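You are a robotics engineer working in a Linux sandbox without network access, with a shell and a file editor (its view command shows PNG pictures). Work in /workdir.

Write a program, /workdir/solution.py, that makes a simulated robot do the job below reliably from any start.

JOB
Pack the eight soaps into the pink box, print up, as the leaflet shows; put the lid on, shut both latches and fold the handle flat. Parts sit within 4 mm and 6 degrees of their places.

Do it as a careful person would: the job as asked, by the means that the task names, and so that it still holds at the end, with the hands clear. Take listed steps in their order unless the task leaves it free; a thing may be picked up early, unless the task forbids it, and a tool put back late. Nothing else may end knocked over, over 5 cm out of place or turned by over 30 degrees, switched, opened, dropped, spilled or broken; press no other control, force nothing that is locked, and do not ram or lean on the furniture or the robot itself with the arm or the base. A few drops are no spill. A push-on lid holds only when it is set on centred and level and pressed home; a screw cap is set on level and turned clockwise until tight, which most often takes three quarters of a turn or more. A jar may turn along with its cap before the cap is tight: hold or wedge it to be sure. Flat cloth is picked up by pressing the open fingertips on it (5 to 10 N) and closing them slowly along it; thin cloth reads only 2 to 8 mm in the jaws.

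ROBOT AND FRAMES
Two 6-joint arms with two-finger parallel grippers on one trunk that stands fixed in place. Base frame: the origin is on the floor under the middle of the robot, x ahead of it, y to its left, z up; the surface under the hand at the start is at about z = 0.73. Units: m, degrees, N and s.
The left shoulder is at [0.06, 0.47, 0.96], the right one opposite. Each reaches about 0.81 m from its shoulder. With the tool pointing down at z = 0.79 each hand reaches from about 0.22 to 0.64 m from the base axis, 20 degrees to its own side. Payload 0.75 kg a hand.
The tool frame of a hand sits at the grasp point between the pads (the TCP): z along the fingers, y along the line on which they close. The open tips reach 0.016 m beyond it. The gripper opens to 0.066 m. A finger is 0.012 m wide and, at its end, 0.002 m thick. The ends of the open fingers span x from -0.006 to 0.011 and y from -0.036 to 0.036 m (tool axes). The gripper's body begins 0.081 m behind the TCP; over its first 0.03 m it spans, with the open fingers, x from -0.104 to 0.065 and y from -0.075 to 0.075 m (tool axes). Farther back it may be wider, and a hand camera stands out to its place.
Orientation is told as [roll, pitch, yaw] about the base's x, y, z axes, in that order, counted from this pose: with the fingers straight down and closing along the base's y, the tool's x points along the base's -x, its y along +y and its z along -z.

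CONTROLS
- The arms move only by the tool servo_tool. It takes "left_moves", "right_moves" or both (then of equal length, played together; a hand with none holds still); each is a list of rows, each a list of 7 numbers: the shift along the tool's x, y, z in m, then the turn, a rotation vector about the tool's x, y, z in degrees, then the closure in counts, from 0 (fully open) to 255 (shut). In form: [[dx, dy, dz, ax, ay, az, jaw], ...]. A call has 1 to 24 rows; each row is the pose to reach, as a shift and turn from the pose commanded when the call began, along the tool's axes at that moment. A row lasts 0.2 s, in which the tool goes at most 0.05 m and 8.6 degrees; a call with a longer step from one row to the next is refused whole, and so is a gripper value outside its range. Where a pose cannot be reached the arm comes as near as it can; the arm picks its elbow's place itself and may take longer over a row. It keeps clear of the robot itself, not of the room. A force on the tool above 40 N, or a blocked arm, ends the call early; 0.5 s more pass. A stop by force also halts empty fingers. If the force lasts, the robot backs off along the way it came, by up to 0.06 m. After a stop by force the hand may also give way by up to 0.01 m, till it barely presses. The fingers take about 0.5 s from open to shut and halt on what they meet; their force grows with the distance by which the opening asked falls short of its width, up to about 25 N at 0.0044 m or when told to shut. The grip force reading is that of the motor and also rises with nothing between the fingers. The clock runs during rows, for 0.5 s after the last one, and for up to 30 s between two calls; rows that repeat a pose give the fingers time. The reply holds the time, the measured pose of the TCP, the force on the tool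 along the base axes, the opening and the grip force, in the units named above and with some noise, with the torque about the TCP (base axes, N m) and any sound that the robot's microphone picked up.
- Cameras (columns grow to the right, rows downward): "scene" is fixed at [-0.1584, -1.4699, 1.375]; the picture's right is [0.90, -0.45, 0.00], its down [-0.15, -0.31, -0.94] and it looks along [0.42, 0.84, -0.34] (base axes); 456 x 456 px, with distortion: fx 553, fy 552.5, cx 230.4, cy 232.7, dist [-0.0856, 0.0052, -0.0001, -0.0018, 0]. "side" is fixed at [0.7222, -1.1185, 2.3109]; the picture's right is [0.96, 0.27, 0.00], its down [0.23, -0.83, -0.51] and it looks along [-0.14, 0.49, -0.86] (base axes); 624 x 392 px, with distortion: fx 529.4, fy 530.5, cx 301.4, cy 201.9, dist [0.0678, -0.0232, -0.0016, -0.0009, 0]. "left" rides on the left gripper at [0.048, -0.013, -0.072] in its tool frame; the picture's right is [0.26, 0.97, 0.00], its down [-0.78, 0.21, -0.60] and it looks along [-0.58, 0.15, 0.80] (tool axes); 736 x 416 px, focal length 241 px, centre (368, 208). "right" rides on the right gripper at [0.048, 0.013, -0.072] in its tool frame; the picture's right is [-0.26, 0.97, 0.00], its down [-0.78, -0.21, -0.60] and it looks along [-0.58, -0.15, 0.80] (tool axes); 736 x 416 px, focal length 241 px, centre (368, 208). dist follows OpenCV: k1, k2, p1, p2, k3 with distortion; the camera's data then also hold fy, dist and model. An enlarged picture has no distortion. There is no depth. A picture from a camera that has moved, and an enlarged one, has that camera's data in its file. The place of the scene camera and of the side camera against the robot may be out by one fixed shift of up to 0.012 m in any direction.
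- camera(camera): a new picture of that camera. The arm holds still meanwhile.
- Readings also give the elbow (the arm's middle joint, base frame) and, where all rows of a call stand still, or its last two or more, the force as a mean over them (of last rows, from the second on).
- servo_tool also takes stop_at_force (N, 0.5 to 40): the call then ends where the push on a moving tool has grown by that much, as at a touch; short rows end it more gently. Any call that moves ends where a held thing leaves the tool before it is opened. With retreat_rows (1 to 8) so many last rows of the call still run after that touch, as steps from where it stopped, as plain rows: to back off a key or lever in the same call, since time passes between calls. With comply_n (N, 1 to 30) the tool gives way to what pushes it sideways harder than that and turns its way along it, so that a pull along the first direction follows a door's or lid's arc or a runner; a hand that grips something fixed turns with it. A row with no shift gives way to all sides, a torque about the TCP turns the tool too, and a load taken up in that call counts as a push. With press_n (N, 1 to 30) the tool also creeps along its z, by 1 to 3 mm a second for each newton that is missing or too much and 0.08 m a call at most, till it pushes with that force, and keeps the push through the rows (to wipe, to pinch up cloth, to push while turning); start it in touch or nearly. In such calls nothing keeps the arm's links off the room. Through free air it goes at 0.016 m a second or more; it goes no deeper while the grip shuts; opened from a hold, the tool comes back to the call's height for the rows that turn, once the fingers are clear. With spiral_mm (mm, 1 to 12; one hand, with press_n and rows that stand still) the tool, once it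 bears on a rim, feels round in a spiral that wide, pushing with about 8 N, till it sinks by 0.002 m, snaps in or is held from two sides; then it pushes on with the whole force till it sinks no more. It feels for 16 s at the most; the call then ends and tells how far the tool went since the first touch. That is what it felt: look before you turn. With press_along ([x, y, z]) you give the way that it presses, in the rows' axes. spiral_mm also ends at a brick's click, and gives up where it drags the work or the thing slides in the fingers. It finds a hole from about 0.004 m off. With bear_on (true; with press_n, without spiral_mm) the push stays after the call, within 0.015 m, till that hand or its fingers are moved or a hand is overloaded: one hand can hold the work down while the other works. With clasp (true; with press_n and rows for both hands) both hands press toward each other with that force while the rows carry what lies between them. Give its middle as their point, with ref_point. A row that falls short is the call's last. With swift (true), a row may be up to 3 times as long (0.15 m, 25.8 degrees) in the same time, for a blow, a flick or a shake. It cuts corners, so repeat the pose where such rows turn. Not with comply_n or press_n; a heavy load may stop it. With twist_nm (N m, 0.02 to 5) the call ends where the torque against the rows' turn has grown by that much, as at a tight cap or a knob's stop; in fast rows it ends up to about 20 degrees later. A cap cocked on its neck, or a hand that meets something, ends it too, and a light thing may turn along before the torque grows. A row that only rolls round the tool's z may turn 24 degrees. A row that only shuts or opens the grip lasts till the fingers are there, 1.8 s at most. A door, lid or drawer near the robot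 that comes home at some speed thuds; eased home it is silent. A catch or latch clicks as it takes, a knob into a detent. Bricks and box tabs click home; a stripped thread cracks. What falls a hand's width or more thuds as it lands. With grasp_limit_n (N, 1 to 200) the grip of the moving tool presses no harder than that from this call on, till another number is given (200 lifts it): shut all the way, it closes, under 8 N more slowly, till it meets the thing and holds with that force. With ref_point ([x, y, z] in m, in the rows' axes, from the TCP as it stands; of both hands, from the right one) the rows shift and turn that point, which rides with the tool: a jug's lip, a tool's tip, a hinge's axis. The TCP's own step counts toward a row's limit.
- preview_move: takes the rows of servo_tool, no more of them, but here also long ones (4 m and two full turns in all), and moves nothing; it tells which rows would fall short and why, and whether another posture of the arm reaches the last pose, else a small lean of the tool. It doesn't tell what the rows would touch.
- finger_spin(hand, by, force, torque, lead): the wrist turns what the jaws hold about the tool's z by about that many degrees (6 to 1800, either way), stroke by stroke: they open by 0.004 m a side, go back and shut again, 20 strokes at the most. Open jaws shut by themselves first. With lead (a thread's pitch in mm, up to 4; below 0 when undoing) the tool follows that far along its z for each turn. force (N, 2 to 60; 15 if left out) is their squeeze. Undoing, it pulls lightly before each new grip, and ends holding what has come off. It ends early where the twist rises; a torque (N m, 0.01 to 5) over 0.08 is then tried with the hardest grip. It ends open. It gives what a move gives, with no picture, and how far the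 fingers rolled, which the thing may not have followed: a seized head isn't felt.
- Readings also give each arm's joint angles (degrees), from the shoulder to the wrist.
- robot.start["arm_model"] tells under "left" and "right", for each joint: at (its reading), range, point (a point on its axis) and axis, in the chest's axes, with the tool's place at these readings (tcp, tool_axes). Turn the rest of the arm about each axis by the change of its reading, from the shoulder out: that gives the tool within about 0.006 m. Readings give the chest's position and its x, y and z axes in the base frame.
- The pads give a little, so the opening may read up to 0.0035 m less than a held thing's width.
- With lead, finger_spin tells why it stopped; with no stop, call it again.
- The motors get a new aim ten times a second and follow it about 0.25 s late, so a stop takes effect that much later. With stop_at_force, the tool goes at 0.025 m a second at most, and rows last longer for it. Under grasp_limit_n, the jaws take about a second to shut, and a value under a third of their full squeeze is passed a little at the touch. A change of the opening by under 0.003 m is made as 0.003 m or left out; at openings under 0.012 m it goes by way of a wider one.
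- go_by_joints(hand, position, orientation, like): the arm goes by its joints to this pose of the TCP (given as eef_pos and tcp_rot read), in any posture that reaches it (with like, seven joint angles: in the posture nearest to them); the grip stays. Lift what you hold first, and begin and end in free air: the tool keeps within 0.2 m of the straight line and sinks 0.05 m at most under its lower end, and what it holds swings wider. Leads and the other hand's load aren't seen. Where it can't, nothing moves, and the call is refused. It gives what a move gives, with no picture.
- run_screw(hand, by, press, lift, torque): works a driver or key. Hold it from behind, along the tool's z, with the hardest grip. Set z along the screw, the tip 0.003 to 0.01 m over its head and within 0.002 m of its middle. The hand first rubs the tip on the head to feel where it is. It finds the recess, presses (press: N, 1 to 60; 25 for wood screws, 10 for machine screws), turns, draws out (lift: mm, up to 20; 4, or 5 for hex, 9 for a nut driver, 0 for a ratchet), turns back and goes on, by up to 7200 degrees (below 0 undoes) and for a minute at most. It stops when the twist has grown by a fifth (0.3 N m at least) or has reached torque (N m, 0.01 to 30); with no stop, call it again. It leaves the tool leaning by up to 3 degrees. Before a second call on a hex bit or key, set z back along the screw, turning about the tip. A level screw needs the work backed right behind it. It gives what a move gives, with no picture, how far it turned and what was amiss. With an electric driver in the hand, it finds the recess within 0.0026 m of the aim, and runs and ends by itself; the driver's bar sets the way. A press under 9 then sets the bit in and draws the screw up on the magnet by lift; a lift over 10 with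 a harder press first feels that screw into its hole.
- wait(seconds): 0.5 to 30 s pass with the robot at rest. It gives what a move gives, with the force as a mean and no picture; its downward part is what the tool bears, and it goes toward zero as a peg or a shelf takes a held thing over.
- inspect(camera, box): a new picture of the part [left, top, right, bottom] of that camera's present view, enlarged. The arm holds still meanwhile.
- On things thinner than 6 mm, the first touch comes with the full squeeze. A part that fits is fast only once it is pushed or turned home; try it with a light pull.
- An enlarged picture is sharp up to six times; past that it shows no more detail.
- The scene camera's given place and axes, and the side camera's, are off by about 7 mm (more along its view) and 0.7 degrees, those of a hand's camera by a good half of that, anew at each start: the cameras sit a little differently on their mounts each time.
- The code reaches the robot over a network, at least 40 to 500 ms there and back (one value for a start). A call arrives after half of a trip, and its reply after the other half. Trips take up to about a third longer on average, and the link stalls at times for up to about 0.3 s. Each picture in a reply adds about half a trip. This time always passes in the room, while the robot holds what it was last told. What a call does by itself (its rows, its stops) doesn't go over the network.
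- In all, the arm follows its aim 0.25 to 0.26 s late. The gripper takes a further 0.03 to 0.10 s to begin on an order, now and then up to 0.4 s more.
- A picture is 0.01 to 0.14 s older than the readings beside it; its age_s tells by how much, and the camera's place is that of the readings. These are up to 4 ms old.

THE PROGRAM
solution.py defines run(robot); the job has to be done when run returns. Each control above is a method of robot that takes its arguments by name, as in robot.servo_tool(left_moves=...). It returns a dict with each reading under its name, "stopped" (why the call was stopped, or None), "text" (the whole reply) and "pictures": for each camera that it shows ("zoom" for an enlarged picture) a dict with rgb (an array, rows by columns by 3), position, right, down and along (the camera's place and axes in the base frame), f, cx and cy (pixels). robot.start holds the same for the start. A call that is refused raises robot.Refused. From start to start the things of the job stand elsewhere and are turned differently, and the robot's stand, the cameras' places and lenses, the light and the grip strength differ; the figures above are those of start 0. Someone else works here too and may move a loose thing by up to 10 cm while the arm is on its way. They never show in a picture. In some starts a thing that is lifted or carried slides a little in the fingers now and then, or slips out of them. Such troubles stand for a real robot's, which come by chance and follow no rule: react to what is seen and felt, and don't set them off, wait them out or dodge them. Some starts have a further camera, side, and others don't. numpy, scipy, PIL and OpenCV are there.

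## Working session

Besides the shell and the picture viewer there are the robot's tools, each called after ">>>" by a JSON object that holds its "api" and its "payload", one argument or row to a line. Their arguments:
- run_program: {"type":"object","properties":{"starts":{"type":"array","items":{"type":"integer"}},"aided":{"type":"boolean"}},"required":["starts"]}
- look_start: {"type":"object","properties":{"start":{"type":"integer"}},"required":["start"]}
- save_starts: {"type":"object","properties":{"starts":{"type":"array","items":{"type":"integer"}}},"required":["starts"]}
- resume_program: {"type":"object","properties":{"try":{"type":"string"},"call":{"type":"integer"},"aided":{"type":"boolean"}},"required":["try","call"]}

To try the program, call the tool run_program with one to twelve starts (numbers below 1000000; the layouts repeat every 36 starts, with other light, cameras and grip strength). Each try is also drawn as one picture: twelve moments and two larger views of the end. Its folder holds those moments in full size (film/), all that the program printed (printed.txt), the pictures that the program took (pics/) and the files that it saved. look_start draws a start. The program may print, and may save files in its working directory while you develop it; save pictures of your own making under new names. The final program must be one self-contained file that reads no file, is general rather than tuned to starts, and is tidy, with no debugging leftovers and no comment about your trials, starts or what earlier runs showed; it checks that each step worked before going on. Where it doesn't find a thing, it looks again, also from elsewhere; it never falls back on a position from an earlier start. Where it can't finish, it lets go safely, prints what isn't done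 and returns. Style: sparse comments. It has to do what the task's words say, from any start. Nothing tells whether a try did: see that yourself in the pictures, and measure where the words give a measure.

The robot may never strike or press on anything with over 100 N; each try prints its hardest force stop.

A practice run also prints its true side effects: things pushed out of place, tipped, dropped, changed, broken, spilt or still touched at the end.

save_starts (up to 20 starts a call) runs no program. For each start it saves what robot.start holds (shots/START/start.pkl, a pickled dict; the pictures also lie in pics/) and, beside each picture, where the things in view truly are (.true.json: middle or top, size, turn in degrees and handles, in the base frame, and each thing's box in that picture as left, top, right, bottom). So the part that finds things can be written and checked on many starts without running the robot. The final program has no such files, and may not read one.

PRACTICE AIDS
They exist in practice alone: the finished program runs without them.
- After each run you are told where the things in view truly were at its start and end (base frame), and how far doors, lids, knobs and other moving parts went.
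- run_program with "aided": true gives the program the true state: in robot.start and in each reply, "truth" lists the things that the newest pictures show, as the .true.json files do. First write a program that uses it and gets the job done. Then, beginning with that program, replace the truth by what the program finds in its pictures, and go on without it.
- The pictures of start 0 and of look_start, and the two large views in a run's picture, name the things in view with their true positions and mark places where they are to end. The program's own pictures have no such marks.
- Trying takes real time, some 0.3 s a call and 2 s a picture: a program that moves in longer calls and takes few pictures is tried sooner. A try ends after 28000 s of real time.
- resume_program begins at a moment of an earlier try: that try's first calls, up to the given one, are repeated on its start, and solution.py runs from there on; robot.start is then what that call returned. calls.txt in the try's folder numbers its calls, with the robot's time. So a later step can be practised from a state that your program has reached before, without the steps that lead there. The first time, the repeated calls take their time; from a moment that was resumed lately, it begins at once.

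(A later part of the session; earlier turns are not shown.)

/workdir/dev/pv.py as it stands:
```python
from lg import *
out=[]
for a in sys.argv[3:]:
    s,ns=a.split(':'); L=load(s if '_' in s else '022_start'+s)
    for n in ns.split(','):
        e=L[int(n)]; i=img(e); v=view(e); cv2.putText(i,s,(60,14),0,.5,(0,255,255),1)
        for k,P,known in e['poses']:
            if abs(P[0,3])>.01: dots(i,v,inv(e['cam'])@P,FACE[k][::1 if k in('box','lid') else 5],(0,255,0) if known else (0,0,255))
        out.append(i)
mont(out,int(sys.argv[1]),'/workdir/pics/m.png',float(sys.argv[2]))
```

```bash
cd /workdir/dev; cat src/h_handle.py src/i_pack.py
```

```text
# ---------------------------------------------------------------- moving things about

def grip_width(thing):
    return SOAP[thing.kind][1] if thing.kind in SOAP else 0.0065


class Handling(Scene):
    def __init__(self, robot):
        super().__init__(robot)
        self.attempted, self.failures = [], []

    def near_box(self, points):
        return gaps({self.box: self.pose(self.box)}, points)[0] < 0.1

    def box_stayed(self, before):
        self.search([self.box])
        if norm((self.pose(self.box) - before)[:2, 3]) > 0.015:
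            raise Setback('the box has been moved')

    def stray_pink(self, view):
        """Whether a wide pink patch shows where the box should not be."""
        view.hide(apply(inv(self.camera(view)) @ self.pose(self.box), BODY['box']), 20)
        return cv2.erode(colour_map(view, 'box') * view.free, np.ones((25, 25))).max() > 0.5

    def mind_box(self, arm, T):
        """Before the hand goes down beside the box, it stops above the rim and checks that the way is still free."""
        before, points = self.pose(self.box), apply(T, arm.points())
        if not self.near_box(points):
            return
        q = arm.raised(arm.joints_for(T), TABLE + BOX_HEIGHT + 0.03 - points[:, 2].min())
        # The right hand works with its back to the box.
        in_doubt = arm.hand == 'right' and not self.box_in_sight
        for _ in range(2):
            if in_doubt:
                self.look_round(self.box, before[:2, 3], 1)
            self.box_stayed(before)
            self.take(arm.hand).travel(self.estimate.tool(arm.hand, q, arm.load), self.layout())
            view = self.observe(arm)
            in_doubt = not self.box_in_sight and (self.stray_pink(view) or not self.box.known)
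            print('station', self.box_in_sight, in_doubt)  # DEBUG
            if not in_doubt:
                break
        self.box_stayed(before)
        self.take(arm.hand)

    def check_stayed(self, thing, before):
        change = to_twist(inv(before) @ self.pose(thing))
        if norm(change[:2]) > 0.02 or abs(change[5]) > 12 * DEG:
            raise Setback(f'the {thing.name} lies elsewhere')
        return norm(change[:2])

    def approach(self, thing, hold, height=0.045):
        """Hovers over a thing until a fresh picture finds it right under the hand."""
        arm = self.take(hold.hand)
        arm.opening, planned = hold.opening, self.pose(thing)
        if thing is not self.box:
            self.mind_box(arm, planned @ hold.grip)
        self.check_stayed(thing, planned)
        self.attempted = [planned @ hold.grip]
        for _ in range(3):
            planned = self.pose(thing)
            self.glance(arm, thing, up(height) @ planned @ hold.grip)
            if self.check_stayed(thing, planned) < 0.008:
                break
        T = self.pose(thing) @ hold.grip
        if arm.room(T, self.layout(thing)) < 0:
            raise Setback(f'something is in the way at the {thing.name}')
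        return arm, T

    def lower(self, arm, T, point=TIP, slack=0.002):
        """Goes down to T; False if something holds the tool up."""
        arm.line(T, step=0.012)
        for _ in range(3):
            high = arm.miss(T, point)[2]
            if -0.006 < high < slack or high > 0.007 or arm.pressed:
                break
            arm.line(up(-0.001) @ T)
        return arm.miss(T, point)[2] < slack + 0.002

    def grasp(self, arm, thing, T, lift):
        """Goes down round a thing, shuts the fingers on it and lifts it."""
        top = apply(self.pose(thing), BODY[thing.kind])[:, 2].max()
        above = up(top + 0.007 - apply(T, gripper_points(arm.opening))[:, 2].min()) @ T
        arm.line(above, learn=True)
        arm.settle(above)
        if not self.lower(arm, T):
            raise Setback(f'a finger landed on the {thing.name}')
        opening, slant = arm.opening, abs((inv(self.pose(thing)) @ T)[2, 1])
        arm.fingers(0)
        print('gap', arm.gap, slant.round(2))  # DEBUG
        if not -0.005 < arm.gap - grip_width(thing) < 0.003 + 0.018 * slant:
            arm.fingers(opening)
            raise Setback(f'the fingers missed the {thing.name}')
        arm.held, arm.grasp, thing.packed = thing, inv(arm.tool) @ self.pose(thing), False
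        arm.line(up(lift) @ arm.tool, step=0.012)
        self.check_held(arm)

    def pick(self, thing, hold):
        arm, T = self.approach(thing, hold)
        self.grasp(arm, thing, T, 0.04)
        return arm

    def check_held(self, arm):
        """Looks at what the hand holds, and at what else is in view."""
        view = self.observe(arm)
        if view.grasp is None:
            arm.fingers(0)
            if not -0.005 < arm.gap - grip_width(arm.held) < 0.003:
                raise Setback(f'the {arm.held.name} has slipped')
            view = self.observe(arm)
        return view

    def release(self, arm, z):
        thing, T = arm.held, arm.tool @ arm.grasp
        arm.fingers(OPEN if thing.kind in SOAP else 0.04)
        arm.held = None
        middle = apply(T, [[0, 0, (TABLE - thing.table_z) / 2]])[0]
        self.estimate.put(thing, flat(*middle[:2], yaw_of(T)), z, (0.004, 0.004, 3))

    def set_down(self, arm, goal):
        self.mind_box(arm, goal @ inv(arm.grasp))
        arm.travel(up(0.035) @ goal @ inv(arm.grasp), self.layout())
        self.observe(arm)
        if arm.room(goal @ inv(arm.grasp), self.layout()) < -0.006:
            raise Setback(f'the place for the {arm.held.name} is taken')
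        self.lower(arm, up(-0.0005) @ goal @ inv(arm.grasp), arm.grasp)
        self.release(arm, arm.held.table_z)
        arm.line(HOVER @ arm.tool, step=0.015)

    def put_aside(self, arm):
        """Sets what the hand holds down on the nearest free place."""
        thing, layout, here = arm.held, self.layout(), arm.tool @ arm.grasp
        planner = Planner(self.estimate, layout, self.front)
        goals = planner.places(thing, np.arange(0.27, 0.62, 0.03), np.arange(-0.75, 0.35, 0.03),
                               yaw_of(here) + np.arange(-90, 91, 45))
        cost, blocked = planner.holding(Hold('carry', arm.hand, inv(arm.grasp), 0), goals[:, None], layout)
        room = gaps(layout, apply(goals, SPACE[thing.kind])).min(1)
        cost += norm(goals[:, :2, 3] - here[:2, 3]) + 2 * ramp(-room, -0.04, -0.01)
        cost += 10 * (blocked.any(1) | (room < 0.01))
        if cost.min() > 10:
            raise Setback(f'no free place for the {thing.name}')
        self.set_down(arm, goals[cost.argmin()])

    def carry(self, move):
        self.set_down(self.pick(move.thing, move.hold), move.goal)

    def slide(self, move):
        """Pinches the box's rim and slides the box along the table."""
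        hold = move.hold
        arm, T = self.approach(self.box, hold)
        arm.line(up(0.02) @ T, learn=True)
        arm.settle(up(0.02) @ T, across=0.0015)
        self.lower(arm, T)
        arm.fingers(0)
        before = self.pose(self.box)
        grip = inv(before) @ arm.tool
        try:
            if not 0.006 < arm.gap < 0.02:
                raise Setback('the fingers missed the rim')
            arm.line(*between(before, move.goal, np.linspace(0.25, 1, 4)) @ grip, step=0.015)
        finally:
            self.estimate.put(self.box, arm.tool @ inv(grip), doubt=(0.01, 0.01, 5))
            self.box_moved(before)
            arm.fingers(hold.opening)
        arm.line(HOVER @ arm.tool)
        self.look_in_box(arm)

    def drag(self, move):
        """Presses the fingertips on a soap, behind its middle so that it doesn't tip, and draws it along the table."""
        thing, hold = move.thing, move.hold
        arm, T = self.approach(thing, hold, 0.035)
        start, way = self.pose(thing), (move.goal - self.pose(thing))[:3, 3] * [1, 1, 0]
        behind = pose(-0.005 * (unit(way) @ start[:3, 1]) * start[:3, 1])
        T, force = behind @ T, 9 + tilt_of(T @ DOWN) / 8
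        arm.line(up(0.012) @ T, learn=True)
        arm.settle(up(0.012) @ T, across=0.002, tries=3)
        arm.press(T, force / 2)
        arm.press(up(arm.miss(T)[2]) @ T, force)
        steps, height = int(norm(way) / 0.04) + 1, arm.miss(T)[2]
        print('pressing', (arm.miss(T) * 1000).round(1), arm.force, arm.q.round(), (arm.command - arm.q).round(1))  # DEBUG
        for part, grip in zip(np.arange(1, steps + 1) / steps, hold.grips(steps + 1)[1:]):
            arm.press(up(height) @ pose(part * way + 0.004 * unit(way)) @ behind @ start @ grip, force)
            print('dragging', (arm.miss(T) * 1000).round(1), arm.force)  # DEBUG
            if arm.miss(T)[2] < height - 0.008:
                break
            height = arm.miss(T)[2]
            self.estimate.put(thing, pose(arm.miss(T)) @ start, doubt=(0.02, 0.02, 15))
        arm.line(HOVER @ up(height - arm.miss(T)[2]) @ arm.tool)
        self.glance(arm, thing, arm.tool)
        if (self.pose(thing) - start)[:3, 3] @ unit(way) < 0.3 * norm(way):
            raise Setback(f'the {thing.name} does not follow the fingers')

    def make(self, move):
        print('move', move.thing.kind, move.hold.how, move.hold.hand, self.pose(move.thing)[:2, 3].round(3), move.goal[:2, 3].round(3), yaw_of(move.goal).round())  # DEBUG
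        {'carry': self.carry, 'slide': self.slide, 'drag': self.drag}[move.hold.how](move)

    def planners(self):
        """A cautious planner, and a bold one for when that finds no way."""
        self.search([thing for thing in self.loose() if not thing.known])
        return [Planner(self.estimate, self.layout(), self.front, self.failures, bold) for bold in (False, True)]

    def fetch(self, kind, holds):
        """Gets a thing of this kind into the right hand, making room and handing it over as needed."""
        for _ in range(10):
            things = [thing for thing in self.loose() if thing.kind == kind]
            planner, bold = self.planners()
            move = planner.toward_pick(things, holds, [self.box]) or bold.toward_pick(things, holds, [self.box])
            if not move:
                break
            if move.goal is None:
                return self.pick(move.thing, move.hold)
            self.make(move)
        raise Setback(f'no {NAMES[kind]} comes within reach')

    def box_view(self, arm, distance, aside):
        box = self.pose(self.box)
        middle, yaw = box[:3, 3] + [0, 0, BOX_HEIGHT], wrap(yaw_of(box) - 90, 180) + 15 + aside
        return self.viewpoint(arm, middle, distance, [yaw], (-10, 0, 10, 20), (-0.08, -0.27, 1))

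    def look_in_box(self, arm, distance=0.22, aside=0):
        box = self.pose(self.box)
        view = self.glance(arm, self.box, self.box_view(arm, distance, aside))
        if arm.held and norm((self.pose(self.box) - box)[:2, 3]) > 0.015:
            raise Setback('the box has been moved')
        return view

    def back_off(self, arm):
        """Draws the hand straight up from between things."""
        points = apply(arm.tool, arm.points())
        rise = TABLE + (BOX_HEIGHT + 0.025 if self.near_box(points) else 0.07) - points[:, 2].min()
        if rise > 0.005:
            arm.go([arm.raised(arm.q, part * rise) for part in (0.33, 0.67, 1)], learn=False)

    def let_go(self, arm):
        """As a last resort, lowers what the hand holds onto whatever lies beneath."""
        while (high := apply(arm.tool, arm.points())[:, 2].min() - TABLE) > 0.004 and not arm.pressed:
            if not self.lower(arm, up(-min(high, 0.015)) @ arm.tool):
                break
        self.release(arm, arm.held.table_z)
        self.back_off(arm)

    def write_off(self, arm):
        """What the hand held has fallen and has to be found again."""
        thing, arm.held = arm.held, None
        self.estimate.put(thing, arm.tool @ arm.grasp, thing.table_z)
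        thing.known = False

    def recover(self):
        """Frees both hands after a setback; the hold that was last tried is avoided from now on."""
        self.failures, self.attempted = self.failures + self.attempted, []
        for arm in self.arms.values():
            if arm.held:
                arm.fingers(0)
                if arm.gap < max(grip_width(arm.held) - 0.008, 0.0015):
                    self.write_off(arm)
            self.back_off(arm)
            if arm.held:
                self.observe(arm)
                self.put_aside(arm)


# ---------------------------------------------------------------- packing

BOX_VIEWS = ((0.22, 0), (0.17, 30), (0.19, -30), (0.26, 0))
SLOT_PITCH = 0.071
SLOTS = [('red', -1), ('red', 1), ('green', 0)] * 2 + [('cream', -1), ('cream', 1)]
# Tilt, offset and depth of the grip. In the first layer the hand leans, so that its cameras clear the rim.
SLOT_GRIPS = [(15, 0.016, 0.013)] * 2 + [(9, 0.007, 0.013)] + [(0, 0, 0.015)] * 5


def slot_pose(index):
    """Where a soap belongs, in the box's frame."""
    column = SLOTS[index][1]
    top = BOX_FLOOR + sum(SOAP[kind][2] for kind, other in SLOTS[:index + 1] if other == column)
    return shift(column * SLOT_PITCH, 0, top) @ turn('z', 90)


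def rocked(kind, roll, pitch):
    """A soap tipped about its middle and raised to stand on its lowest edge."""
    middle = up(-SOAP[kind][2] / 2)
    T = turn('y', pitch) @ turn('x', roll)
    half = SOAP[kind] / 2 - 0.003
    return up(np.abs(T[..., 2, :3]) @ half - half[2]) @ middle @ T @ inv(middle)


def handy(box):
    """Whether the right arm can fill a box that stands so, and the arms can reach its latches."""
    x, y, askew = box[..., 0, 3], box[..., 1, 3], wrap(yaw_of(box) - 90, 180)
    left_end = np.stack([x - 0.33 * np.sin(askew * DEG), y + 0.33 * np.cos(askew * DEG)], -1)
    return ((0.36 < x) & (x < 0.535) & (-0.335 < y) & (y < -0.2) & (np.abs(askew) < 17)
            & (norm(left_end - SHOULDER['left'][:2]) < 0.592))


class Packing(Handling):
    def __init__(self, robot):
        super().__init__(robot)
        self.tries = [0] * len(SLOTS)

    @property
    def filled(self):
        return {soap.slot: soap for soap in self.soaps if soap.packed}

    def station_box(self):
        """Brings the box to where both arms can work on it, its long side toward the robot."""
        for _ in range(14):
            planner, bold = self.planners()
            judge, here = bold if self.filled else planner, self.pose(self.box)
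            soaps = [thing for thing in self.loose() if thing.kind in SOAP]
            if handy(here) and not any(judge.stranded(soap, self.box, here) for soap in soaps):
                return
            goals = planner.places(self.box, np.arange(0.38, 0.53, 0.02), np.arange(-0.32, -0.21, 0.02),
                                   [82, 90, 98, -82, -90, -98])
            goals = goals[handy(shift(0.015, -0.012) @ goals)]
            cost = 12 * norm(goals[:, :2, 3] - [0.43, -0.27]) + np.abs(wrap(yaw_of(goals) - 95, 180)) / 20
            move = planner.toward_box_place(self.box, goals, cost) or bold.toward_box_place(self.box, goals, cost)
            if not move:
                break
            self.make(move)
        raise Setback('no room for the box')

    def placing_pose(self, arm, slot):
        """The tool's pose that sets the held soap in this slot, as level as the walls allow."""
        kind, box = arm.held.kind, self.pose(self.box)
        slot = max((slot, slot @ turn('z', 180)), key=lambda T: -(box @ T @ inv(arm.grasp))[0, 0])
        angles = grid(np.arange(-18.0, 19), np.arange(-6.0, 7, 2))
        tools = slot @ rocked(kind, *angles.T) @ inv(arm.grasp)
        room = wall_gap(apply(tools, gripper_points(OPEN)))
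        best = (np.abs(angles) @ [1, 3] + 4000 * np.maximum(0.0045 - room, 0)).argmin()
        print('placing', angles[best], room[best].round(4))  # DEBUG
        if room[best] < 0.0005:
            raise Setback(f'the {arm.held.name} sits badly in the fingers')
        return box @ tools[best]

    def set_in(self, arm, slot):
        """Lowers the held soap to this place in the box and lets go."""
        soap, top = arm.held, TABLE + slot[2, 3]
        middle = up(-SOAP[soap.kind][2] / 2)
        T = self.placing_pose(arm, slot)
        rise = min((arm.tool @ arm.grasp)[2, 3], TABLE + BOX_HEIGHT + 0.025 + SOAP[soap.kind][2]) - top
        arm.line(up(rise) @ T, up(0.011) @ T, learn=True)
        for _ in range(3):
            grasp = arm.grasp
            arm.settle(up(0.003) @ T, grasp @ middle, 0.0007, 0.002)
            self.check_held(arm)
            if (np.abs(to_twist(inv(grasp) @ arm.grasp)) > spread(0.0008, 1.5)).any():
                T = self.placing_pose(arm, slot)
            miss = arm.miss(T, arm.grasp @ middle)
            print('settled', (miss * 1000).round(1), arm.force)  # DEBUG
            if norm(miss[:2]) < 0.0016 and miss[2] < 0.006:
                break
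        if miss[2] > 0.008:
            raise Setback(f'the {soap.name} does not go down')
        soap.packed = True
        self.release(arm, top)
        # Seen from here and then from above with the rim, the soap tells the arm's error deep in the box.
        self.observe(arm)
        arm.line(up(TABLE + BOX_HEIGHT + 0.04 - top) @ arm.tool, step=0.015)

    def misfit(self, index):
        """How far a packed soap lies from its slot, as a part of what the job allows."""
        off = inv(self.pose(self.box) @ slot_pose(index)) @ self.pose(self.filled[index])
        return max(norm(off[:3, 3]) / 0.004, abs(wrap(yaw_of(off), 180)) / 6, tilt_of(off) / 6)

    def write_off(self, arm):
        thing = arm.held
        super().write_off(arm)
        if thing.slot is not None and self.over_box(self.pose(thing)[:3, 3]):
            thing.packed, thing.z = True, TABLE + slot_pose(thing.slot)[2, 3]

    def see_packed(self, soap):
        """Looks into the box, from other places too if need be, till this soap shows."""
        arm = self.take('right')
        arm.opening = OPEN
        for distance, aside in BOX_VIEWS:
            if soap in self.look_in_box(arm, distance, aside).sightings:
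                return
            soap.known = False
        soap.packed, soap.z = False, soap.table_z
        raise Setback(f'a {soap.name} is not seen in the box')

    def regrip(self, soap):
        """Takes hold of a soap in the box again."""
        arm, box, here = self.take('right'), self.pose(self.box), self.pose(soap)
        here = here @ turn('z', 180 * (here[0, 0] < 0))
        choices = grid(np.arange(-22, 23), np.arange(0, 28, 1.5), np.arange(-0.009, 0.034, 0.003))
        roll, tilt, offset = choices.T
        tools = (here @ shift(offset, 0, -0.009 - 0.033 * np.abs(np.sin(roll * DEG)))
                 @ turn('x', roll) @ turn('y', -tilt) @ DOWN @ inv(TIP))
        points = apply(tools, gripper_points(OPEN))
        room = wall_gap(apply(inv(box), points))
        others = {other: self.pose(other) for other in self.soaps if other.packed and other is not soap}
        if others:
            room = np.minimum(room, gaps(others, points).min(1) + 0.002)
        unusual = np.abs(choices - [0, *SLOT_GRIPS[soap.slot][:2]]) @ [1, 0.3, 200]
        best = (unusual + 4000 * np.maximum(0.004 - room, 0)).argmin()
        print('regrip', choices[best], room[best])  # DEBUG
        if room[best] < -0.002:
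            raise Setback(f'the fingers have no room at the {soap.name}')
        arm.opening = OPEN
        arm.travel(up(TABLE + BOX_HEIGHT + 0.04 - here[2, 3]) @ tools[best], self.layout())
        self.grasp(arm, soap, tools[best], 0.012)
        return arm

    def pack_next(self):
        """Sets the next soap in, or one that is out of place again, and looks at the result."""
        self.search([self.box])
        index = self.unfinished_slots()[0]
        slot = slot_pose(index)
        if index in self.filled:
            if not self.filled[index].known:
                return self.see_packed(self.filled[index])
            if self.tries[index] > 8:
                raise Setback(f'a {self.filled[index].name} does not stay in its place')
            self.tries[index] += 1
            arm = self.regrip(self.filled[index])
        else:
            self.station_box()
            arm = self.fetch(SLOTS[index][0], either_way('carry', ['right'], [(grip_pose(*SLOT_GRIPS[index]), 1)]))
            arm.held.slot = index
            self.look_in_box(arm, 0.19)
            if not self.filled:
                # Nothing guides the hand in the empty box, so the first soap goes by way of its middle.
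                slot[0, 3], self.tries[index] = 0, -1
        self.set_in(arm, slot)
        self.see_packed(self.filled[index])
        off = inv(slot_pose(index)) @ inv(self.pose(self.box)) @ self.pose(self.filled[index])  # DEBUG
        print('PACKED', index, (off[:2, 3] * 1000).round(1), wrap(yaw_of(off), 180).round(1), 'true', true_off(self, index))  # DEBUG

    def unfinished_slots(self):
        def uncovered(index):
            return not any(other > index and SLOTS[other][1] == SLOTS[index][1] for other in self.filled)

        def allowed(index):
            tries = self.tries[index]
            return 2 if tries > 5 else min(0.56 + 0.09 * tries, 0.92) if index == max(self.filled) else 0.92

        askew = [index for index, soap in self.filled.items()
                 if uncovered(index) and (not soap.known or self.misfit(index) > allowed(index))]
        return askew + [index for index in range(len(SLOTS)) if index not in self.filled]
```

```bash
cd /workdir/dev; cat dbg.py | head -120; python pv.py 3 0.8 040_start427:519,526,530,537,542,545,557,568,580,584,586,590
```

```text
import pickle, time, traceback
np.set_printoptions(suppress=True, precision=4, linewidth=170)
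LOG = []
import builtins
_f = open('log.txt', 'w'); EVENTS = []
def print(*a, **k):
    builtins.print(*a, **k, file=_f); _f.flush(); s = ' '.join(map(str, a))
    if s.startswith(('Setback', 'Not done', 'The box is', 'Traceback', 'regrip')) or '] !' in s or 'Error' in s: EVENTS.append(f'[{SPY[0].n}]' + s.strip()[-600 if 'Error' in s else 0:].replace('Setback: ', '').replace('the ', ''))
SPY = []
class Spy:
    def __init__(s, r): s.r, s.start, s.Refused, s.n, s.truth = r, r.start, r.Refused, 0, {}
    def __getattr__(s, k):
        def f(**kw):
            rep = getattr(s.r, k)(**kw); s.n += 1
            for l in rep['text'].split('\n'):
                if any(w in l.lower() for w in ('reach', 'sound', 'hear', 'stopped', 'click', 'thud', 'slip', 'left the')): print(f'   [{s.n}] !', l[:200])
            if rep.get('truth') and k == 'camera': s.truth = rep['truth']
            return rep
        return f
def report(job):
    for t in job.things + [job.leaflet]: print('  ', t.kind, t.known, job.estimate.x[t.slots].round(3), end=';')
    print()
_obs = Scene.observe
def observe(self, arm):
    v = _obs(self, arm)
    LOG.append(dict(n=arm.robot.n, hand=arm.hand, q=v.q, load=v.load, gap=arm.gap, mount=v.mount, balance=arm.balance, grasp=v.grasp, cam=self.camera(v), truth=arm.robot.truth,
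                    poses=[(t.kind, self.pose(t), t.known) for t in self.things], seen=[(self.things.index(t), s.T, s.information, s.match, s.seen) for t, s in v.sightings.items()]))
    print(f'   [{arm.robot.n}] {arm.hand[0]} sees', ' '.join(f'{t.kind[0]}{s.match:.2f}' for t, s in v.sightings.items()), 'lost:' + ''.join(t.kind[0] for t in self.things if t.found and not t.known) if any(t.found and not t.known for t in self.things) else '',
          '' if not arm.held else 'NOT IN HAND' if v.grasp is None else f'tip in {arm.held.kind} {((inv(v.grasp) @ TIP)[:3, 3] * 1000).round(1)} {Rotation.from_matrix((inv(v.grasp) @ inv(DOWN))[:3, :3]).as_euler("xyz", degrees=True).round(1)}')
    return v
Scene.observe = observe
GO = []
_go = Arm.go
def go(self, way, step=0.02, learn=True, dwell=False):
    q0, c0 = self.q, self.command
    _go(self, way, step, learn, dwell)
    GO.append(dict(n=self.robot.n, hand=self.hand, q0=q0, c0=c0, way=np.array(way), command=self.command, q=self.q, load=self.load, learn=learn, step=step, force=self.force))
Arm.go = go
def guarded(f):
    def run(robot):
        SPY.append(Spy(robot))
        try: f(SPY[0])
        except Exception: print(traceback.format_exc()[-900:])
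        builtins.print('; '.join(EVENTS)[-1100:], 'wall', round(time.time() - T0))
        pickle.dump(LOG, open('log.pkl', 'wb')); pickle.dump(GO, open('go.pkl', 'wb'))
    return run
def true_off(job, index):
    tr = job.arms['right'].robot.truth
    if not tr: return None
    tr = tr if isinstance(tr, list) else tr.get('things', tr)
    mid = lambda t: np.array(t['centre'])
    yaw = lambda t: t['yaw']
    try:
        b = [t for t in tr if t['name'] == 'storage box'][0]
        B = flat(*mid(b)[:2], yaw(b)); B = B @ turn('z', 180 * ((inv(B) @ job.pose(job.box))[0, 0] < 0))
        S = B @ slot_pose(index); c = (S @ up(-SOAP[SLOTS[index][0]][2] / 2))[:3, 3]
        s = min((t for t in tr if t['name'] == 'soap pack'), key=lambda t: norm(mid(t) - c))
        return (S[:3, :3].T @ (mid(s) - c) * 1000).round(1), round(wrap(yaw(s) - yaw_of(S), 180), 1)
    except Exception as e: return repr(e)
def resumed(robot, path=None):
    st = dict(robot.wait(seconds=0.5))
    if path:
        import sys, types
        class U(pickle.Unpickler):
            def find_class(s, m, n): return globals()[n] if n in ('Job', 'Arm', 'Thing', 'Estimate', 'Scene') else super().find_class(m, n)
        job = Job.__new__(Job); job.__dict__ = U(open(path, 'rb')).load()
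        job.pose = job.estimate.pose; job.robot = robot
        for t in job.things + [job.leaflet]: t.name = NAMES[t.kind]; t.__dict__.setdefault('lean', None)
        for k, v in dict(box_in_sight=False, surveyed=True, open_ends=[-90, 90], folded=False, seated=False, latched=False, off_centre=[], tries=[0] * 8).items(): job.__dict__.setdefault(k, v)
        for a in job.arms.values(): a.robot = robot; a.clicked = False; a.read(st); a.__dict__.setdefault('learnt_at', a.q)
        return job
    st['pictures'] = {h: robot.camera(camera=h)['pictures'][h] for h in HANDS}
    robot.start = st
    return Job(robot)
def save(job, name='state.pkl'):
    import sys, types
    m = sys.modules.setdefault(Job.__module__, types.ModuleType(Job.__module__))
    for c in (Job, Arm, Thing, Estimate): setattr(m, c.__name__, c)
    rs = [a.robot for a in job.arms.values()]
    for a in job.arms.values(): a.robot = None
    pickle.dump({k: v for k, v in job.__dict__.items() if k not in ('pose', 'robot', 'filled')}, open(name, 'wb'))
    for a, r in zip(job.arms.values(), rs): a.robot = r
def zoom(job, arm, point, k=4):
    v = arm.picture() if False else None
    cam = arm.tool @ arm.mount; P = apply(inv(cam), [point])[0]; u = P[:2] / P[2] * 241.3 + [368, 208]
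    w, h = 368 / k, 208 / k; u = np.clip(u, [w, h], [736 - w, 416 - h])
    p = arm.robot.inspect(camera=arm.hand, box=[int(x) for x in (u[0] - w, u[1] - h, u[0] + w, u[1] + h)])['pictures']['zoom']
    LOG.append(dict(n=arm.robot.n, hand=arm.hand, cam=cam, zoom=(p['f'], p['cx'], p['cy']), poses=[(t.kind, job.pose(t), t.known) for t in job.things], q=arm.q, zaxes=camera_place(p), given=forward(arm.hand, arm.q) @ arm.given_mount))
    print('zoom', arm.robot.n)
def angles(arm):
    tr = arm.robot.truth; tr = tr if isinstance(tr, list) else tr.get('things', [])
    return [(t['name'].split()[-2][0] + t['name'].split()[-1][0], t['now']) for t in tr if 'now' in t] + [t['centre'][:2] + [t['yaw']] for t in tr if t['name'] == 'storage box']
def checkpoint(job):
    n = job.robot.n; save(job, f's{n}.pkl'); print('-- checkpoint', n, 'cpu', round(time.process_time()), 'wall', round(time.time() - T0))
T0 = time.time()
def true_lid(arm):
    tr = {t['name']: t for t in arm.robot.truth or []}
    return [(tr[k]['centre'], tr[k]['yaw'], tr[k].get('tilt')) for k in ('soap box lid', 'storage box') if k in tr]Traceback (most recent call last):
  File "/workdir/dev/pv.py", line 6, in <module>
    e=L[int(n)]; i=img(e); v=view(e); cv2.putText(i,s,(60,14),0,.5,(0,255,255),1)
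      ~^^^^^^^^
KeyError: 584
```

```bash
cd /workdir/dev; cat src/b_vision.py
```

```text
# ---------------------------------------------------------------- pictures

PRINT_CELL = 0.001
PRINTS = {kind: cv2.imdecode(np.frombuffer(base64.b64decode(text), np.uint8), 0).astype(np.float32)
          for kind, text in PRINT_PICTURES.items()}
# Glare on the film begins at these multiples of the wrapper's own brightness.
GLARE = {'red': 2.25, 'green': 2.25, 'cream': 1.3}


def blur(image, sigma):
    return cv2.GaussianBlur(image, (0, 0), sigma)


def sample(image, pixels):
    maps = (pixels - 0.5).astype(np.float32).reshape(-1, pixels.shape[-2], 2)
    return cv2.remap(image, maps, None, cv2.INTER_LINEAR).reshape(pixels.shape[:-1] + image.shape[2:])


class View:
    """A hand camera's picture. Poses given to the fitting functions are in this camera's frame."""

    def __init__(self, picture, balance=1.0):
        self.rgb = blur(np.minimum(picture['rgb'] * (balance / np.min(balance)), 255).astype(np.float32), 0.6)
        self.grey = self.rgb.mean(2)
        self.f, self.centre = picture['f'], np.array([picture['cx'], picture['cy']])
        self.free = np.zeros(self.grey.shape, np.float32)
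        self.free[4:-4, 4:-4] = 1

    def project(self, points):
        return points[..., :2] / np.maximum(points[..., 2:], 0.004) * self.f + self.centre

    def hide(self, points, margin=4):
        points = points[points[:, 2] > 0.01]
        if len(points) < 3:
            return
        hull = cv2.convexHull(np.round(self.project(points)).astype(np.int32))
        cv2.fillConvexPoly(self.free, hull, 0)
        cv2.polylines(self.free, [hull], True, 0, 2 * margin)

    def hide_fingers(self, mount, gap):
        for side in (1, -1):
            self.hide(apply(inv(mount), finger_points(gap, (0, 0.057, 0.072, 0.086)) * [1, side, 1]))

    def rectify(self, image, T, shape, cell):
        """The x-y plane of T as a picture with x to the right and y down, and where it is seen."""
        rows, columns = ((np.arange(n) - (n - 1) / 2) * cell for n in shape)
        points = rows[:, None, None] * T[:3, 1] + columns[:, None] * T[:3, 0] + T[:3, 3]
        pixels = self.project(points)
        coarse = 0.4 * cell * self.f / max(T[2, 3], 0.05)
        seen = (sample(self.free, pixels) > 0.99) & (points[..., 2] > 0.02)
        return sample(blur(image, coarse) if coarse > 0.6 else image, pixels), seen.astype(np.float32)


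class Sighting:
    """A thing's pose in the camera frame, with the information on a twist applied before it."""

    def __init__(self, T, information, match, seen):
        self.T, self.information, self.match, self.seen = T, information, match, seen


# ---------------------------------------------------------------- colours

NEUTRAL = 0.4


def ramp(value, low, high):
    return np.clip((value - low) / (high - low), 0, 1)


def redness(rgb):
    return (rgb[..., 0] - rgb[..., 1]) / (rgb[..., 0] + rgb[..., 1] + 10)


def yellowness(rgb):
    return (rgb[..., 1] - rgb[..., 2]) / (rgb[..., 1] + rgb[..., 2] + 10)


def blueness(rgb):
    return (rgb[..., 2] - rgb[..., 0]) / (rgb[..., 2] + rgb[..., 0] + 10)


def pinkness(rgb):
    return np.exp(-((redness(rgb) - 0.15) / 0.095) ** 4)


def washed_out(rgb):
    return ramp(rgb[..., 0], 240, 250)


def colour_map(view, kind):
    red, yellow = redness(view.rgb), yellowness(view.rgb)
    if kind == 'box':
        return pinkness(view.rgb) * ramp(-yellow, -0.08, -0.04)
    level = np.percentile(view.grey[view.free == view.free.max()], 35)
    bright = ramp(view.grey / level, 1.1, 1.4) * ramp(-np.abs(red), -0.09, -0.06)
    # White print and glare count neither for nor against a coloured wrapper.
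    if kind == 'red':
        return np.maximum(ramp(red, 0.08, 0.22), NEUTRAL * bright)
    if kind == 'green':
        return np.maximum(ramp(yellow - red, 0.06, 0.14) * ramp(-red, -0.015, 0.015), NEUTRAL * bright)
    return bright * ramp(yellow, 0.01, 0.045) if kind == 'cream' else bright


def find_blobs(view, camera, kind, half, z, count, margin=0.012, cell=0.005):
    """Likely places (x, y, yaw, score) of a rectangle of this colour at height z, best first."""
    middle = np.array([0.55, -0.22])
    shape = (int(1.6 / cell) | 1, int(0.9 / cell) | 1)
    colour, seen = view.rectify(colour_map(view, kind), inv(camera) @ shift(*middle, z), shape, cell)
    colour = (colour - NEUTRAL) * seen
    n = int((norm(half) + margin) / cell) + 1
    cells = grid(*[np.arange(-n, n + 1) * cell] * 2)[:, ::-1]
    yaws, scores = np.arange(0, 180, 7.5), []
    for yaw in yaws:
        outside = (np.abs(cells @ turn('z', yaw)[:2, :2]) - half).max(1).reshape(2 * n + 1, -1)
        kernel = np.where(outside < 0, 1, -0.5 * (outside < margin)) / (outside < 0).sum()
        scores.append(cv2.filter2D(colour, -1, kernel.astype(np.float32), borderType=cv2.BORDER_CONSTANT))
    best, turns, found = np.max(scores, 0), np.argmax(scores, 0), []
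    while len(found) < count and best.max() > 0.15:
        row, column = np.unravel_index(best.argmax(), shape)
        place = middle + (np.array([column, row]) - (np.array(shape[::-1]) - 1) / 2) * cell
        found.append((*place, yaws[turns[row, column]], best.max()))
        cv2.circle(best, (int(column), int(row)), int(1.8 * half[1] / cell), 0, -1)
    return found


# ---------------------------------------------------------------- soaps, by their print

def print_detail(patch, seen, sigma):
    def mean(image, s):
        return blur(image * seen, s) / (blur(seen, s) + 1e-3)

    detail = mean(patch, sigma) - mean(patch, 3.5 * sigma)
    energy = mean(detail ** 2, 9)
    return detail / np.sqrt(energy + 0.3 * energy[seen > 0].mean() + 1e-3)


def search_print(view, kind, T, reach, turns):
    """The poses near T at which the print fits best, one for each turn, best first."""
    cell = 2 * PRINT_CELL
    model = cv2.resize(PRINTS[kind], None, fx=0.5, fy=0.5, interpolation=cv2.INTER_AREA)
    model = print_detail(model, np.ones_like(model), 0.9)
    n, found = int(reach / cell), []
    for angle in turns:
        turned = T @ turn('z', angle)
        patch, seen = view.rectify(view.grey, turned, np.add(model.shape, 2 * n), cell)
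        if seen.sum() > 0.25 * model.size:
            scores = cv2.matchTemplate(print_detail(patch, seen, 0.9) * seen, model, cv2.TM_CCORR)
            _, score, _, (column, row) = cv2.minMaxLoc(scores)
            found.append((score, turned @ shift((column - n) * cell, (row - n) * cell)))
    return [T for _, T in sorted(found, key=lambda item: -item[0])]


def fit_print(view, kind, T):
    model = PRINTS[kind]
    rows, columns = ((np.arange(n) - (n - 1) / 2) * PRINT_CELL for n in model.shape)
    points = grid(rows, columns, [0.0])[:, [1, 0, 2]]
    finest = max(0.8, 0.7 * norm(T[:3, 3]) / view.f / PRINT_CELL)
    for sigma in (2.5, 2.5, 2, 2, 1.5, 1.5, 1, 1, 0, 0, 0):
        sigma = max(sigma, finest)
        patch, seen = view.rectify(view.grey, T, model.shape, PRINT_CELL)
        if seen.any():
            glare = blur(patch, 1) > GLARE[kind] * np.percentile(patch[seen > 0], 25)
            seen *= blur(glare * seen, 2) < 0.12
        weight = cv2.erode(seen, np.ones((3, 3)), borderValue=0).ravel()
        if weight.mean() < 0.2:
            return None
        wanted, got = print_detail(model, seen, sigma), print_detail(patch, seen, sigma)
        down, right = np.gradient((wanted + got) / 2, PRINT_CELL)
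        ray = points - inv(T)[:3, 3]
        slope = np.c_[right.ravel(), down.ravel()]
        slope = np.c_[slope, -(slope * ray[:, :2]).sum(1) / ray[:, 2]]
        J = np.c_[slope, np.cross(points, slope)]
        error = (wanted - got).ravel()
        robust = weight / (1 + blur((wanted - got) ** 2, 2).ravel() / 0.25)
        information = J.T * robust @ J / (10 * sigma ** 2 * (error ** 2 @ robust / robust.sum() + 0.02))
        normal = J.T * robust @ J + np.diag(spread(0.002, 1.5 if sigma > 1.8 else 4) ** -2)
        T = T @ from_twist(np.linalg.solve(normal, J.T @ (robust * error)))
    wanted, got = wanted.ravel() * weight, got.ravel() * weight
    back = adjoint(inv(T))
    return Sighting(T, back.T @ information @ back, wanted @ got / (norm(wanted) * norm(got)), weight.mean())


def see_soap(view, kind, T, reach=0.012, turns=(-8, -4, 0, 4, 8), tries=2):
    for guess in search_print(view, kind, T, reach, turns)[:tries]:
        sighting = fit_print(view, kind, guess)
        if sighting and 0.4 < sighting.match < 0.85:
            sighting = fit_print(view, kind, sighting.T)
        as_expected = sighting and (np.abs(to_twist(inv(T) @ sighting.T)) < spread(0.003, 4)).all()
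        if sighting and sighting.match > (0.45 if as_expected else 0.6):
            return sighting
    return None


# ---------------------------------------------------------------- fingers, box and lid, by their edges

def edge_pixels(view, T, points, along, outward):
    pixels = view.project(apply(T, points))
    normals = unit(view.project(apply(T, points + 1e-4 * along)) - pixels)[:, ::-1] * [1, -1]
    side = ((view.project(apply(T, points + 1e-4 * outward)) - pixels) * normals).sum(1)
    return pixels, normals * np.sign(side)[:, None]


def find_edges(view, pixels, normals, radius, rate):
    """How far along its normal the edge lies from each pixel, and how clear it is."""
    steps = np.arange(-radius - 2, radius + 2.01, 0.5)
    line = pixels[:, None] + steps[:, None] * normals[:, None]
    tangents = (normals[:, ::-1] * [1, -1])[:, None]
    profile = np.mean([sample(view.rgb, line + k * tangents) for k in (-3, -1.5, 0, 1.5, 3)], 0)
    slope, steps, each = norm(profile[:, 5:-3] - profile[:, 3:-5]), steps[4:-4], np.arange(len(pixels))
    score = rate(profile[:, :-8], profile[:, 8:]) * np.sqrt(slope / (slope.max(1, keepdims=True) + 1e-6))
    k = np.clip((score * np.exp(-0.5 * (steps / radius) ** 2)).argmax(1), 3, len(steps) - 4)
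    clear = score[each, k]
    k = k - 2 + np.argmax([slope[each, k + i] for i in range(-2, 3)], 0)
    a, b, c = (slope[each, k + i] for i in (-1, 0, 1))
    offsets = steps[k] + 0.5 * np.clip(0.5 * (a - c) / np.minimum(a - 2 * b + c, -1e-6), -1, 1)
    return offsets, clear * (sample(view.free, pixels + offsets[:, None] * normals) > 0.99)


def fit_edges(view, T, edges, radii, prior=spread(0.02, 5)):
    """edges(eye) gives the visible points, their directions along and outward, and a rating of colours."""
    moved = np.zeros(6)
    for radius in radii:
        points, along, outward, rate = edges(inv(T)[:3, 3])
        pixels, normals = edge_pixels(view, T, points, along, outward)
        offsets, clear = find_edges(view, pixels, normals, radius, rate)
        shown = (sample(view.free, pixels) > 0.99) & (apply(T, points)[:, 2] > 0.02)
        used = shown & (clear > 0.25)
        if used.sum() < 12:
            return None
        targets, normals = (pixels + offsets[:, None] * normals)[used], normals[used]
        for _ in range(5):
            P = apply(T, points[used])
            error = ((targets - view.project(P)) * normals).sum(1)
            slope = np.c_[normals, -(normals * P[:, :2]).sum(1) / P[:, 2]] * view.f / P[:, 2:]
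            J = np.c_[slope, np.cross(P, slope)]
            weight = 1 / (1 + (error / max(0.5, radius / 4 - 0.3)) ** 2)
            information = J.T * weight @ J
            step = np.linalg.solve(information + np.diag(prior ** -2.0), J.T @ (weight * error) - moved / prior ** 2)
            T, moved = from_twist(step) @ T, moved + step
    return Sighting(T, information, (np.abs(error) < 1).sum() / shown.sum(), shown.mean())


def pink_edge(inner, outer):
    return pinkness(inner) * ramp(np.abs(redness(inner) - redness(outer)), 0, 0.1)


def brighter(a, b):
    return np.log((a.sum(-1) + 10) / (b.sum(-1) + 10))


def finger_edges(gap):
    lines = (((0.00856, 0.0023, 0.01555), (0.01587, 0.01735, -0.02), np.linspace(0.08, 0.7, 10)),
             ((0.0079, -0.0001, 0.01555), (-0.00114, -0.0001, 0.01555), np.linspace(0.3, 0.75, 5)),
             ((-0.00114, -0.0001, 0.01555), (-0.02105, 0.0054, -0.04), np.linspace(0.08, 0.9, 12)))
    points = np.vstack([a + np.outer(parts, np.subtract(b, a)) for a, b, parts in lines])
    along = np.vstack([np.tile(np.subtract(b, a), (len(parts), 1)) for a, b, parts in lines])
    one = (points + [0, gap / 2, 0], along, points - [0, 0.008, -0.015])
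    both = [np.vstack([v, v * [1, -1, 1]]) for v in one]
    return lambda eye: (*both, lambda inner, outer: ramp(brighter(outer, inner), 0, 0.5))


def see_fingers(view, mount, gap):
    edges = finger_edges(gap)
    points, along, outward, _ = edges(None)
    T = inv(mount)
    normals = edge_pixels(view, T, points, along, outward)[1]
    shifts = grid(*[np.arange(-0.013, 0.0131, 0.001)] * 3)
    pixels = view.project(apply(T, points) + shifts[:, None])
    light = np.log(blur(view.grey, 1.5) + 5)
    score = np.clip(sample(light, pixels + 3 * normals) - sample(light, pixels - 3 * normals), -0.2, 0.35)
    return fit_edges(view, pose(shifts[score.sum(1).argmax()]) @ T, edges, (6, 4, 3, 3), spread(0.006, 0.3))


def box_edges(eye):
    def ray_at(points, z):
        return points + (eye - points) * (z - points[:, 2:]) / (eye[2] - points[:, 2:] + 1e-9)

    def facing(points, outward):
        return (unit(eye - points) * outward).sum(1)

    top, opening = outline_points(RIM_OUT, BOX_HEIGHT), outline_points(RIM_IN, BOX_HEIGHT)
    skirt, foot = outline_points(RIM_OUT, BOX_HEIGHT - SKIRT), outline_points(FOOT_OUT, 0.001)
    ends = grid([1, -1], np.linspace(-0.8, 0.8, 6), [1]) * BRACKET
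    bracket = ends, np.sign(ends) * [1, 0, 0]
    parts = ((opening, np.full(len(opening[0]), True)),
             (top, facing(*top) < 0),
             (skirt, (facing(*skirt) > 0.02) & (facing(*skirt) < 0.2) & (np.abs(skirt[0][:, 1]) > 0.065)),
             (foot, (facing(*foot) > 0.2) & (np.abs(foot[0][:, 1]) > 0.065)
              & (outline_distance(ray_at(foot[0], BOX_HEIGHT - SKIRT), RIM_OUT) > 0.004)),
             (bracket, (facing(*bracket) < 0) & (outline_distance(ray_at(ends, BOX_HEIGHT), RIM_OUT) > 0.003)))
    points, outward = (np.vstack([part[i][visible] for part, visible in parts]) for i in (0, 1))
    is_opening = (np.arange(len(points)) < len(opening[0]))[:, None]

    def rate(inner, outer):
        inside = np.maximum(pinkness(outer), washed_out(outer)) * ramp(brighter(outer, inner), 0, 0.2)
        outside = np.maximum(pink_edge(inner, outer), washed_out(inner) * ramp(brighter(inner, outer), 0, 0.25))
        return np.where(is_opening, inside, outside)

    return points, np.cross([0, 0, 1], outward), outward, rate


LID_PROFILE = np.array([[0, 0], [0, 0.0107], [0.0009, 0.0127], [0.002, 0.0135]])


def lid_edges(eye):
    points, outward = outline_points(LID_OUT, 0, 36, corner=8)
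    rays = unit(eye - points)
    near = (rays * outward).sum(1)
    keep = (np.abs(points[:, 1]) > 0.052) & ((near > 0.2) | (rays[:, 2] > 0.25))
    points, outward, near = points[keep], outward[keep], near[keep]
    rings = points - LID_PROFILE[:, None, :1] * outward + LID_PROFILE[:, None, 1:] * [0, 0, 1]
    outermost = (((rings - eye) * outward).sum(-1) / np.maximum(eye[2] - rings[..., 2], 0.01)).argmax(0) * (near < 0)

    def rate(inner, outer):
        contrast = np.maximum(ramp(brighter(inner, outer), 0, 0.25), ramp(redness(outer) - redness(inner), 0.03, 0.1))
        return contrast * ramp(-redness(inner), -0.09, -0.05)

    return (rings[outermost, np.arange(len(points))], np.cross([0, 0, 1], outward),
            outward - np.outer(near, [0, 0, 1]), rate)


def wall_edges(eye):
    """The foot of the box and the upright outlines of its corners, where the lid and the latches don't hide them."""
    foot, outward = outline_points(FOOT_IN + 0.0033, 0, 0, 0, 30)
    rising = outline_points(RIM_IN + 0.0026, BOX_HEIGHT, 0, 0, 30)[0] - foot
    shown = ((eye - foot) * np.cross(np.cross([0, 0, 1], outward), rising)).sum(1) > 0
    turning, parts = np.flatnonzero(shown != np.roll(shown, 1)), np.linspace(0.1, 0.8, 15)
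    corners = np.repeat(turning, len(parts))
    upright = foot[corners] + np.tile(parts, len(turning))[:, None] * rising[corners], rising[corners], outward[corners]
    foot, outward = outline_points(FOOT_IN + 0.0028, 0.0019, 8, 7, 2)
    near = (unit(eye - foot) * outward).sum(1) > 0.2
    level = foot[near], np.cross([0, 0, 1], outward[near]), outward[near] - [0, 0, 1]
    points, along, outward = (np.vstack(pair) for pair in zip(upright, level))
    x, y, z = np.abs(ray := np.linspace(points, eye, 80)).transpose(2, 0, 1)
    hidden = (((outline_distance(ray, LID_OUT) < 0.004) & (np.abs(z - 0.146) < 0.016))
              | ((np.abs(x - 0.165) < 0.024) & (y < 0.035) & (np.abs(z - 0.126) < 0.031))
              | ((x < 0.165) & (y < 0.049) & (np.abs(z - 0.128) < 0.012))).any(0)
    return points[~hidden], along[~hidden], outward[~hidden], pink_edge


def latch_lines(eye, lines):
    """Level lines across the latch on the near end; they show only from low down."""
    lines = np.array(lines) * [np.sign(eye[0]), 1, 1]
    points = (lines[:, None] + grid([0], np.linspace(-0.025, 0.025, 8 * (eye[2] < 0.16)), [0])).reshape(-1, 3)
    return points, np.zeros_like(points) + [0, 1, 0], (points - [0, 0, 0.134]) * [0, 0, 1]


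def closed_edges(eye):
    """The box with its lid on: lid, walls, the gaps round the bar that carries a latch, and the flap's end."""
    seat = np.array([0, 0, LID_SEAT])
    points, *rest = lid_edges(eye - seat)
    *edges, rates = zip(
        (points + seat, *rest), wall_edges(eye),
        (*latch_lines(eye, [[0.1574, 0, 0.1379], [0.1541, 0, 0.1302]]),
         lambda inner, outer: pinkness(inner) * ramp(brighter(inner, outer), 0, 0.3)),
        (*latch_lines(eye, [[0.1687, 0, 0.1026]]),
         lambda inner, outer: pink_edge(outer, inner) * ramp(-redness(inner), -0.09, -0.05)))
    part = np.repeat(range(len(rates)), [len(points) for points in edges[0]])[:, None]
    return (*map(np.vstack, edges), lambda inner, outer: np.choose(part, [rate(inner, outer) for rate in rates]))


def search_outline(view, T, edges, reach=54):
    """T shifted across the picture to where the edges fit best."""
    points, along, outward, rate = edges(inv(T)[:3, 3])
    if not len(points):
        return T
    pixels, normals = edge_pixels(view, T, points, along, outward)
    shifts = grid(*[np.arange(-reach, reach + 1, 2)] * 2)
    pixels, across = pixels[:, None] + shifts, 3 * normals[:, None]
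    score = rate(sample(view.rgb, pixels - across), sample(view.rgb, pixels + across)) * sample(view.free, pixels)
    return shift(*shifts[score.sum(0).argmax()] * np.median(apply(T, points)[:, 2]) / view.f) @ T


WIDE_SEARCH = (24, 16, 12, 8, 6, 4, 3, 3)


def see_outline(view, T, edges, radii=WIDE_SEARCH[2:], match=0.5):
    sighting = fit_edges(view, T, edges, radii)
    return sighting if sighting and sighting.match > match else None


def follow_outline(view, T, edges):
    """The best fit of an outline near T; long edges alone also fit when it is shifted along them."""
    best = see_outline(view, T, edges, WIDE_SEARCH[4:])
    for along in (0, None, 0.016, -0.016):
        if best and best.match > 0.93:
            break
        start = search_outline(view, T, edges) if along is None else (best.T if best and along else T) @ shift(along)
        best = see_outline(view, start, edges, match=best.match + 0.02 if best else 0.5) or best
    for along in (0, 0.04, -0.04, 0.08, -0.08, 0):
        if best and best.match < 0.87:
            best = see_outline(view, best.T @ shift(along), edges, WIDE_SEARCH, best.match + 0.04) or best
    return best


def see_nearest(view, T, edges):
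    """The fit of an outline that is nearest to T, since edges behind the thing may fit as well."""
    fits = [see_outline(view, T, edges, WIDE_SEARCH[start:]) for start in (5, 3, 1)]
    return max(filter(None, fits), key=lambda fit: fit.match - 0.08 * fits.index(fit), default=None)
```

```bash
cd /workdir/dev; python pv.py 3 0.8 040_start427:519,526,530,537,542,545,557,568,580,586,588,590; cat pv.py; cat pc.py; ls ../runs/040_start427/pics | tail -60 | head -30
```

```text
from lg import *
out=[]
for a in sys.argv[3:]:
    s,ns=a.split(':'); L=load(s if '_' in s else '022_start'+s)
    for n in ns.split(','):
        e=L[int(n)]; i=img(e); v=view(e); cv2.putText(i,s,(60,14),0,.5,(0,255,255),1)
        for k,P,known in e['poses']:
            if abs(P[0,3])>.01: dots(i,v,inv(e['cam'])@P,FACE[k][::1 if k in('box','lid') else 5],(0,255,0) if known else (0,0,255))
        out.append(i)
mont(out,int(sys.argv[1]),'/workdir/pics/m.png',float(sys.argv[2]))
# montage of a plain run's pictures by call number: pc.py cols scale RUN a b   (or RUN n,n,n)
import sys,glob,cv2,numpy as np,os
cols,scale,run=int(sys.argv[1]),float(sys.argv[2]),sys.argv[3]
d=glob.glob('/workdir/runs/'+run.replace('_','_start'))[0]
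calls=[l.split() for l in open(d+'/calls.txt')]
cams=[(int(c[0]),c[1]) for c in calls if c[3]=='camera']
pics=sorted(f for f in glob.glob(d+'/pics/*.png') if not os.path.basename(f).startswith('000'))
pics.sort(key=lambda f:int(os.path.basename(f).split('_')[0]))
assert len(cams)==len(pics),(len(cams),len(pics))
want=(lambda n:int(sys.argv[4])<=n<=int(sys.argv[5])) if len(sys.argv)>5 else (lambda n:str(n) in sys.argv[4].split(','))
out=[]
for (n,t),f in zip(cams,pics):
    if want(n):
        i=cv2.resize(cv2.imread(f),None,fx=scale,fy=scale,interpolation=cv2.INTER_AREA); cv2.putText(i,f'{n} {t}s {os.path.basename(f)[:5]}',(4,14),0,.5,(0,255,255),1); out.append(i)
while len(out)%cols: out.append(out[0]*0)
cv2.imwrite('/workdir/pics/m.png',np.vstack([np.hstack(out[i:i+cols]) for i in range(0,len(out),cols)]))
936_left.json
936_left.png
939_right.json
939_right.png
941_right.json
941_right.png
944_left.json
944_left.png
946_left.json
946_left.png
948_left.json
948_left.png
950_left.json
950_left.png
952_left.json
952_left.png
953_left.json
953_left.png
955_left.json
955_left.png
956_left.json
956_left.png
959_right.json
959_right.png
962_left.json
962_left.png
965_right.json
965_right.png
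967_right.json
967_right.png
```

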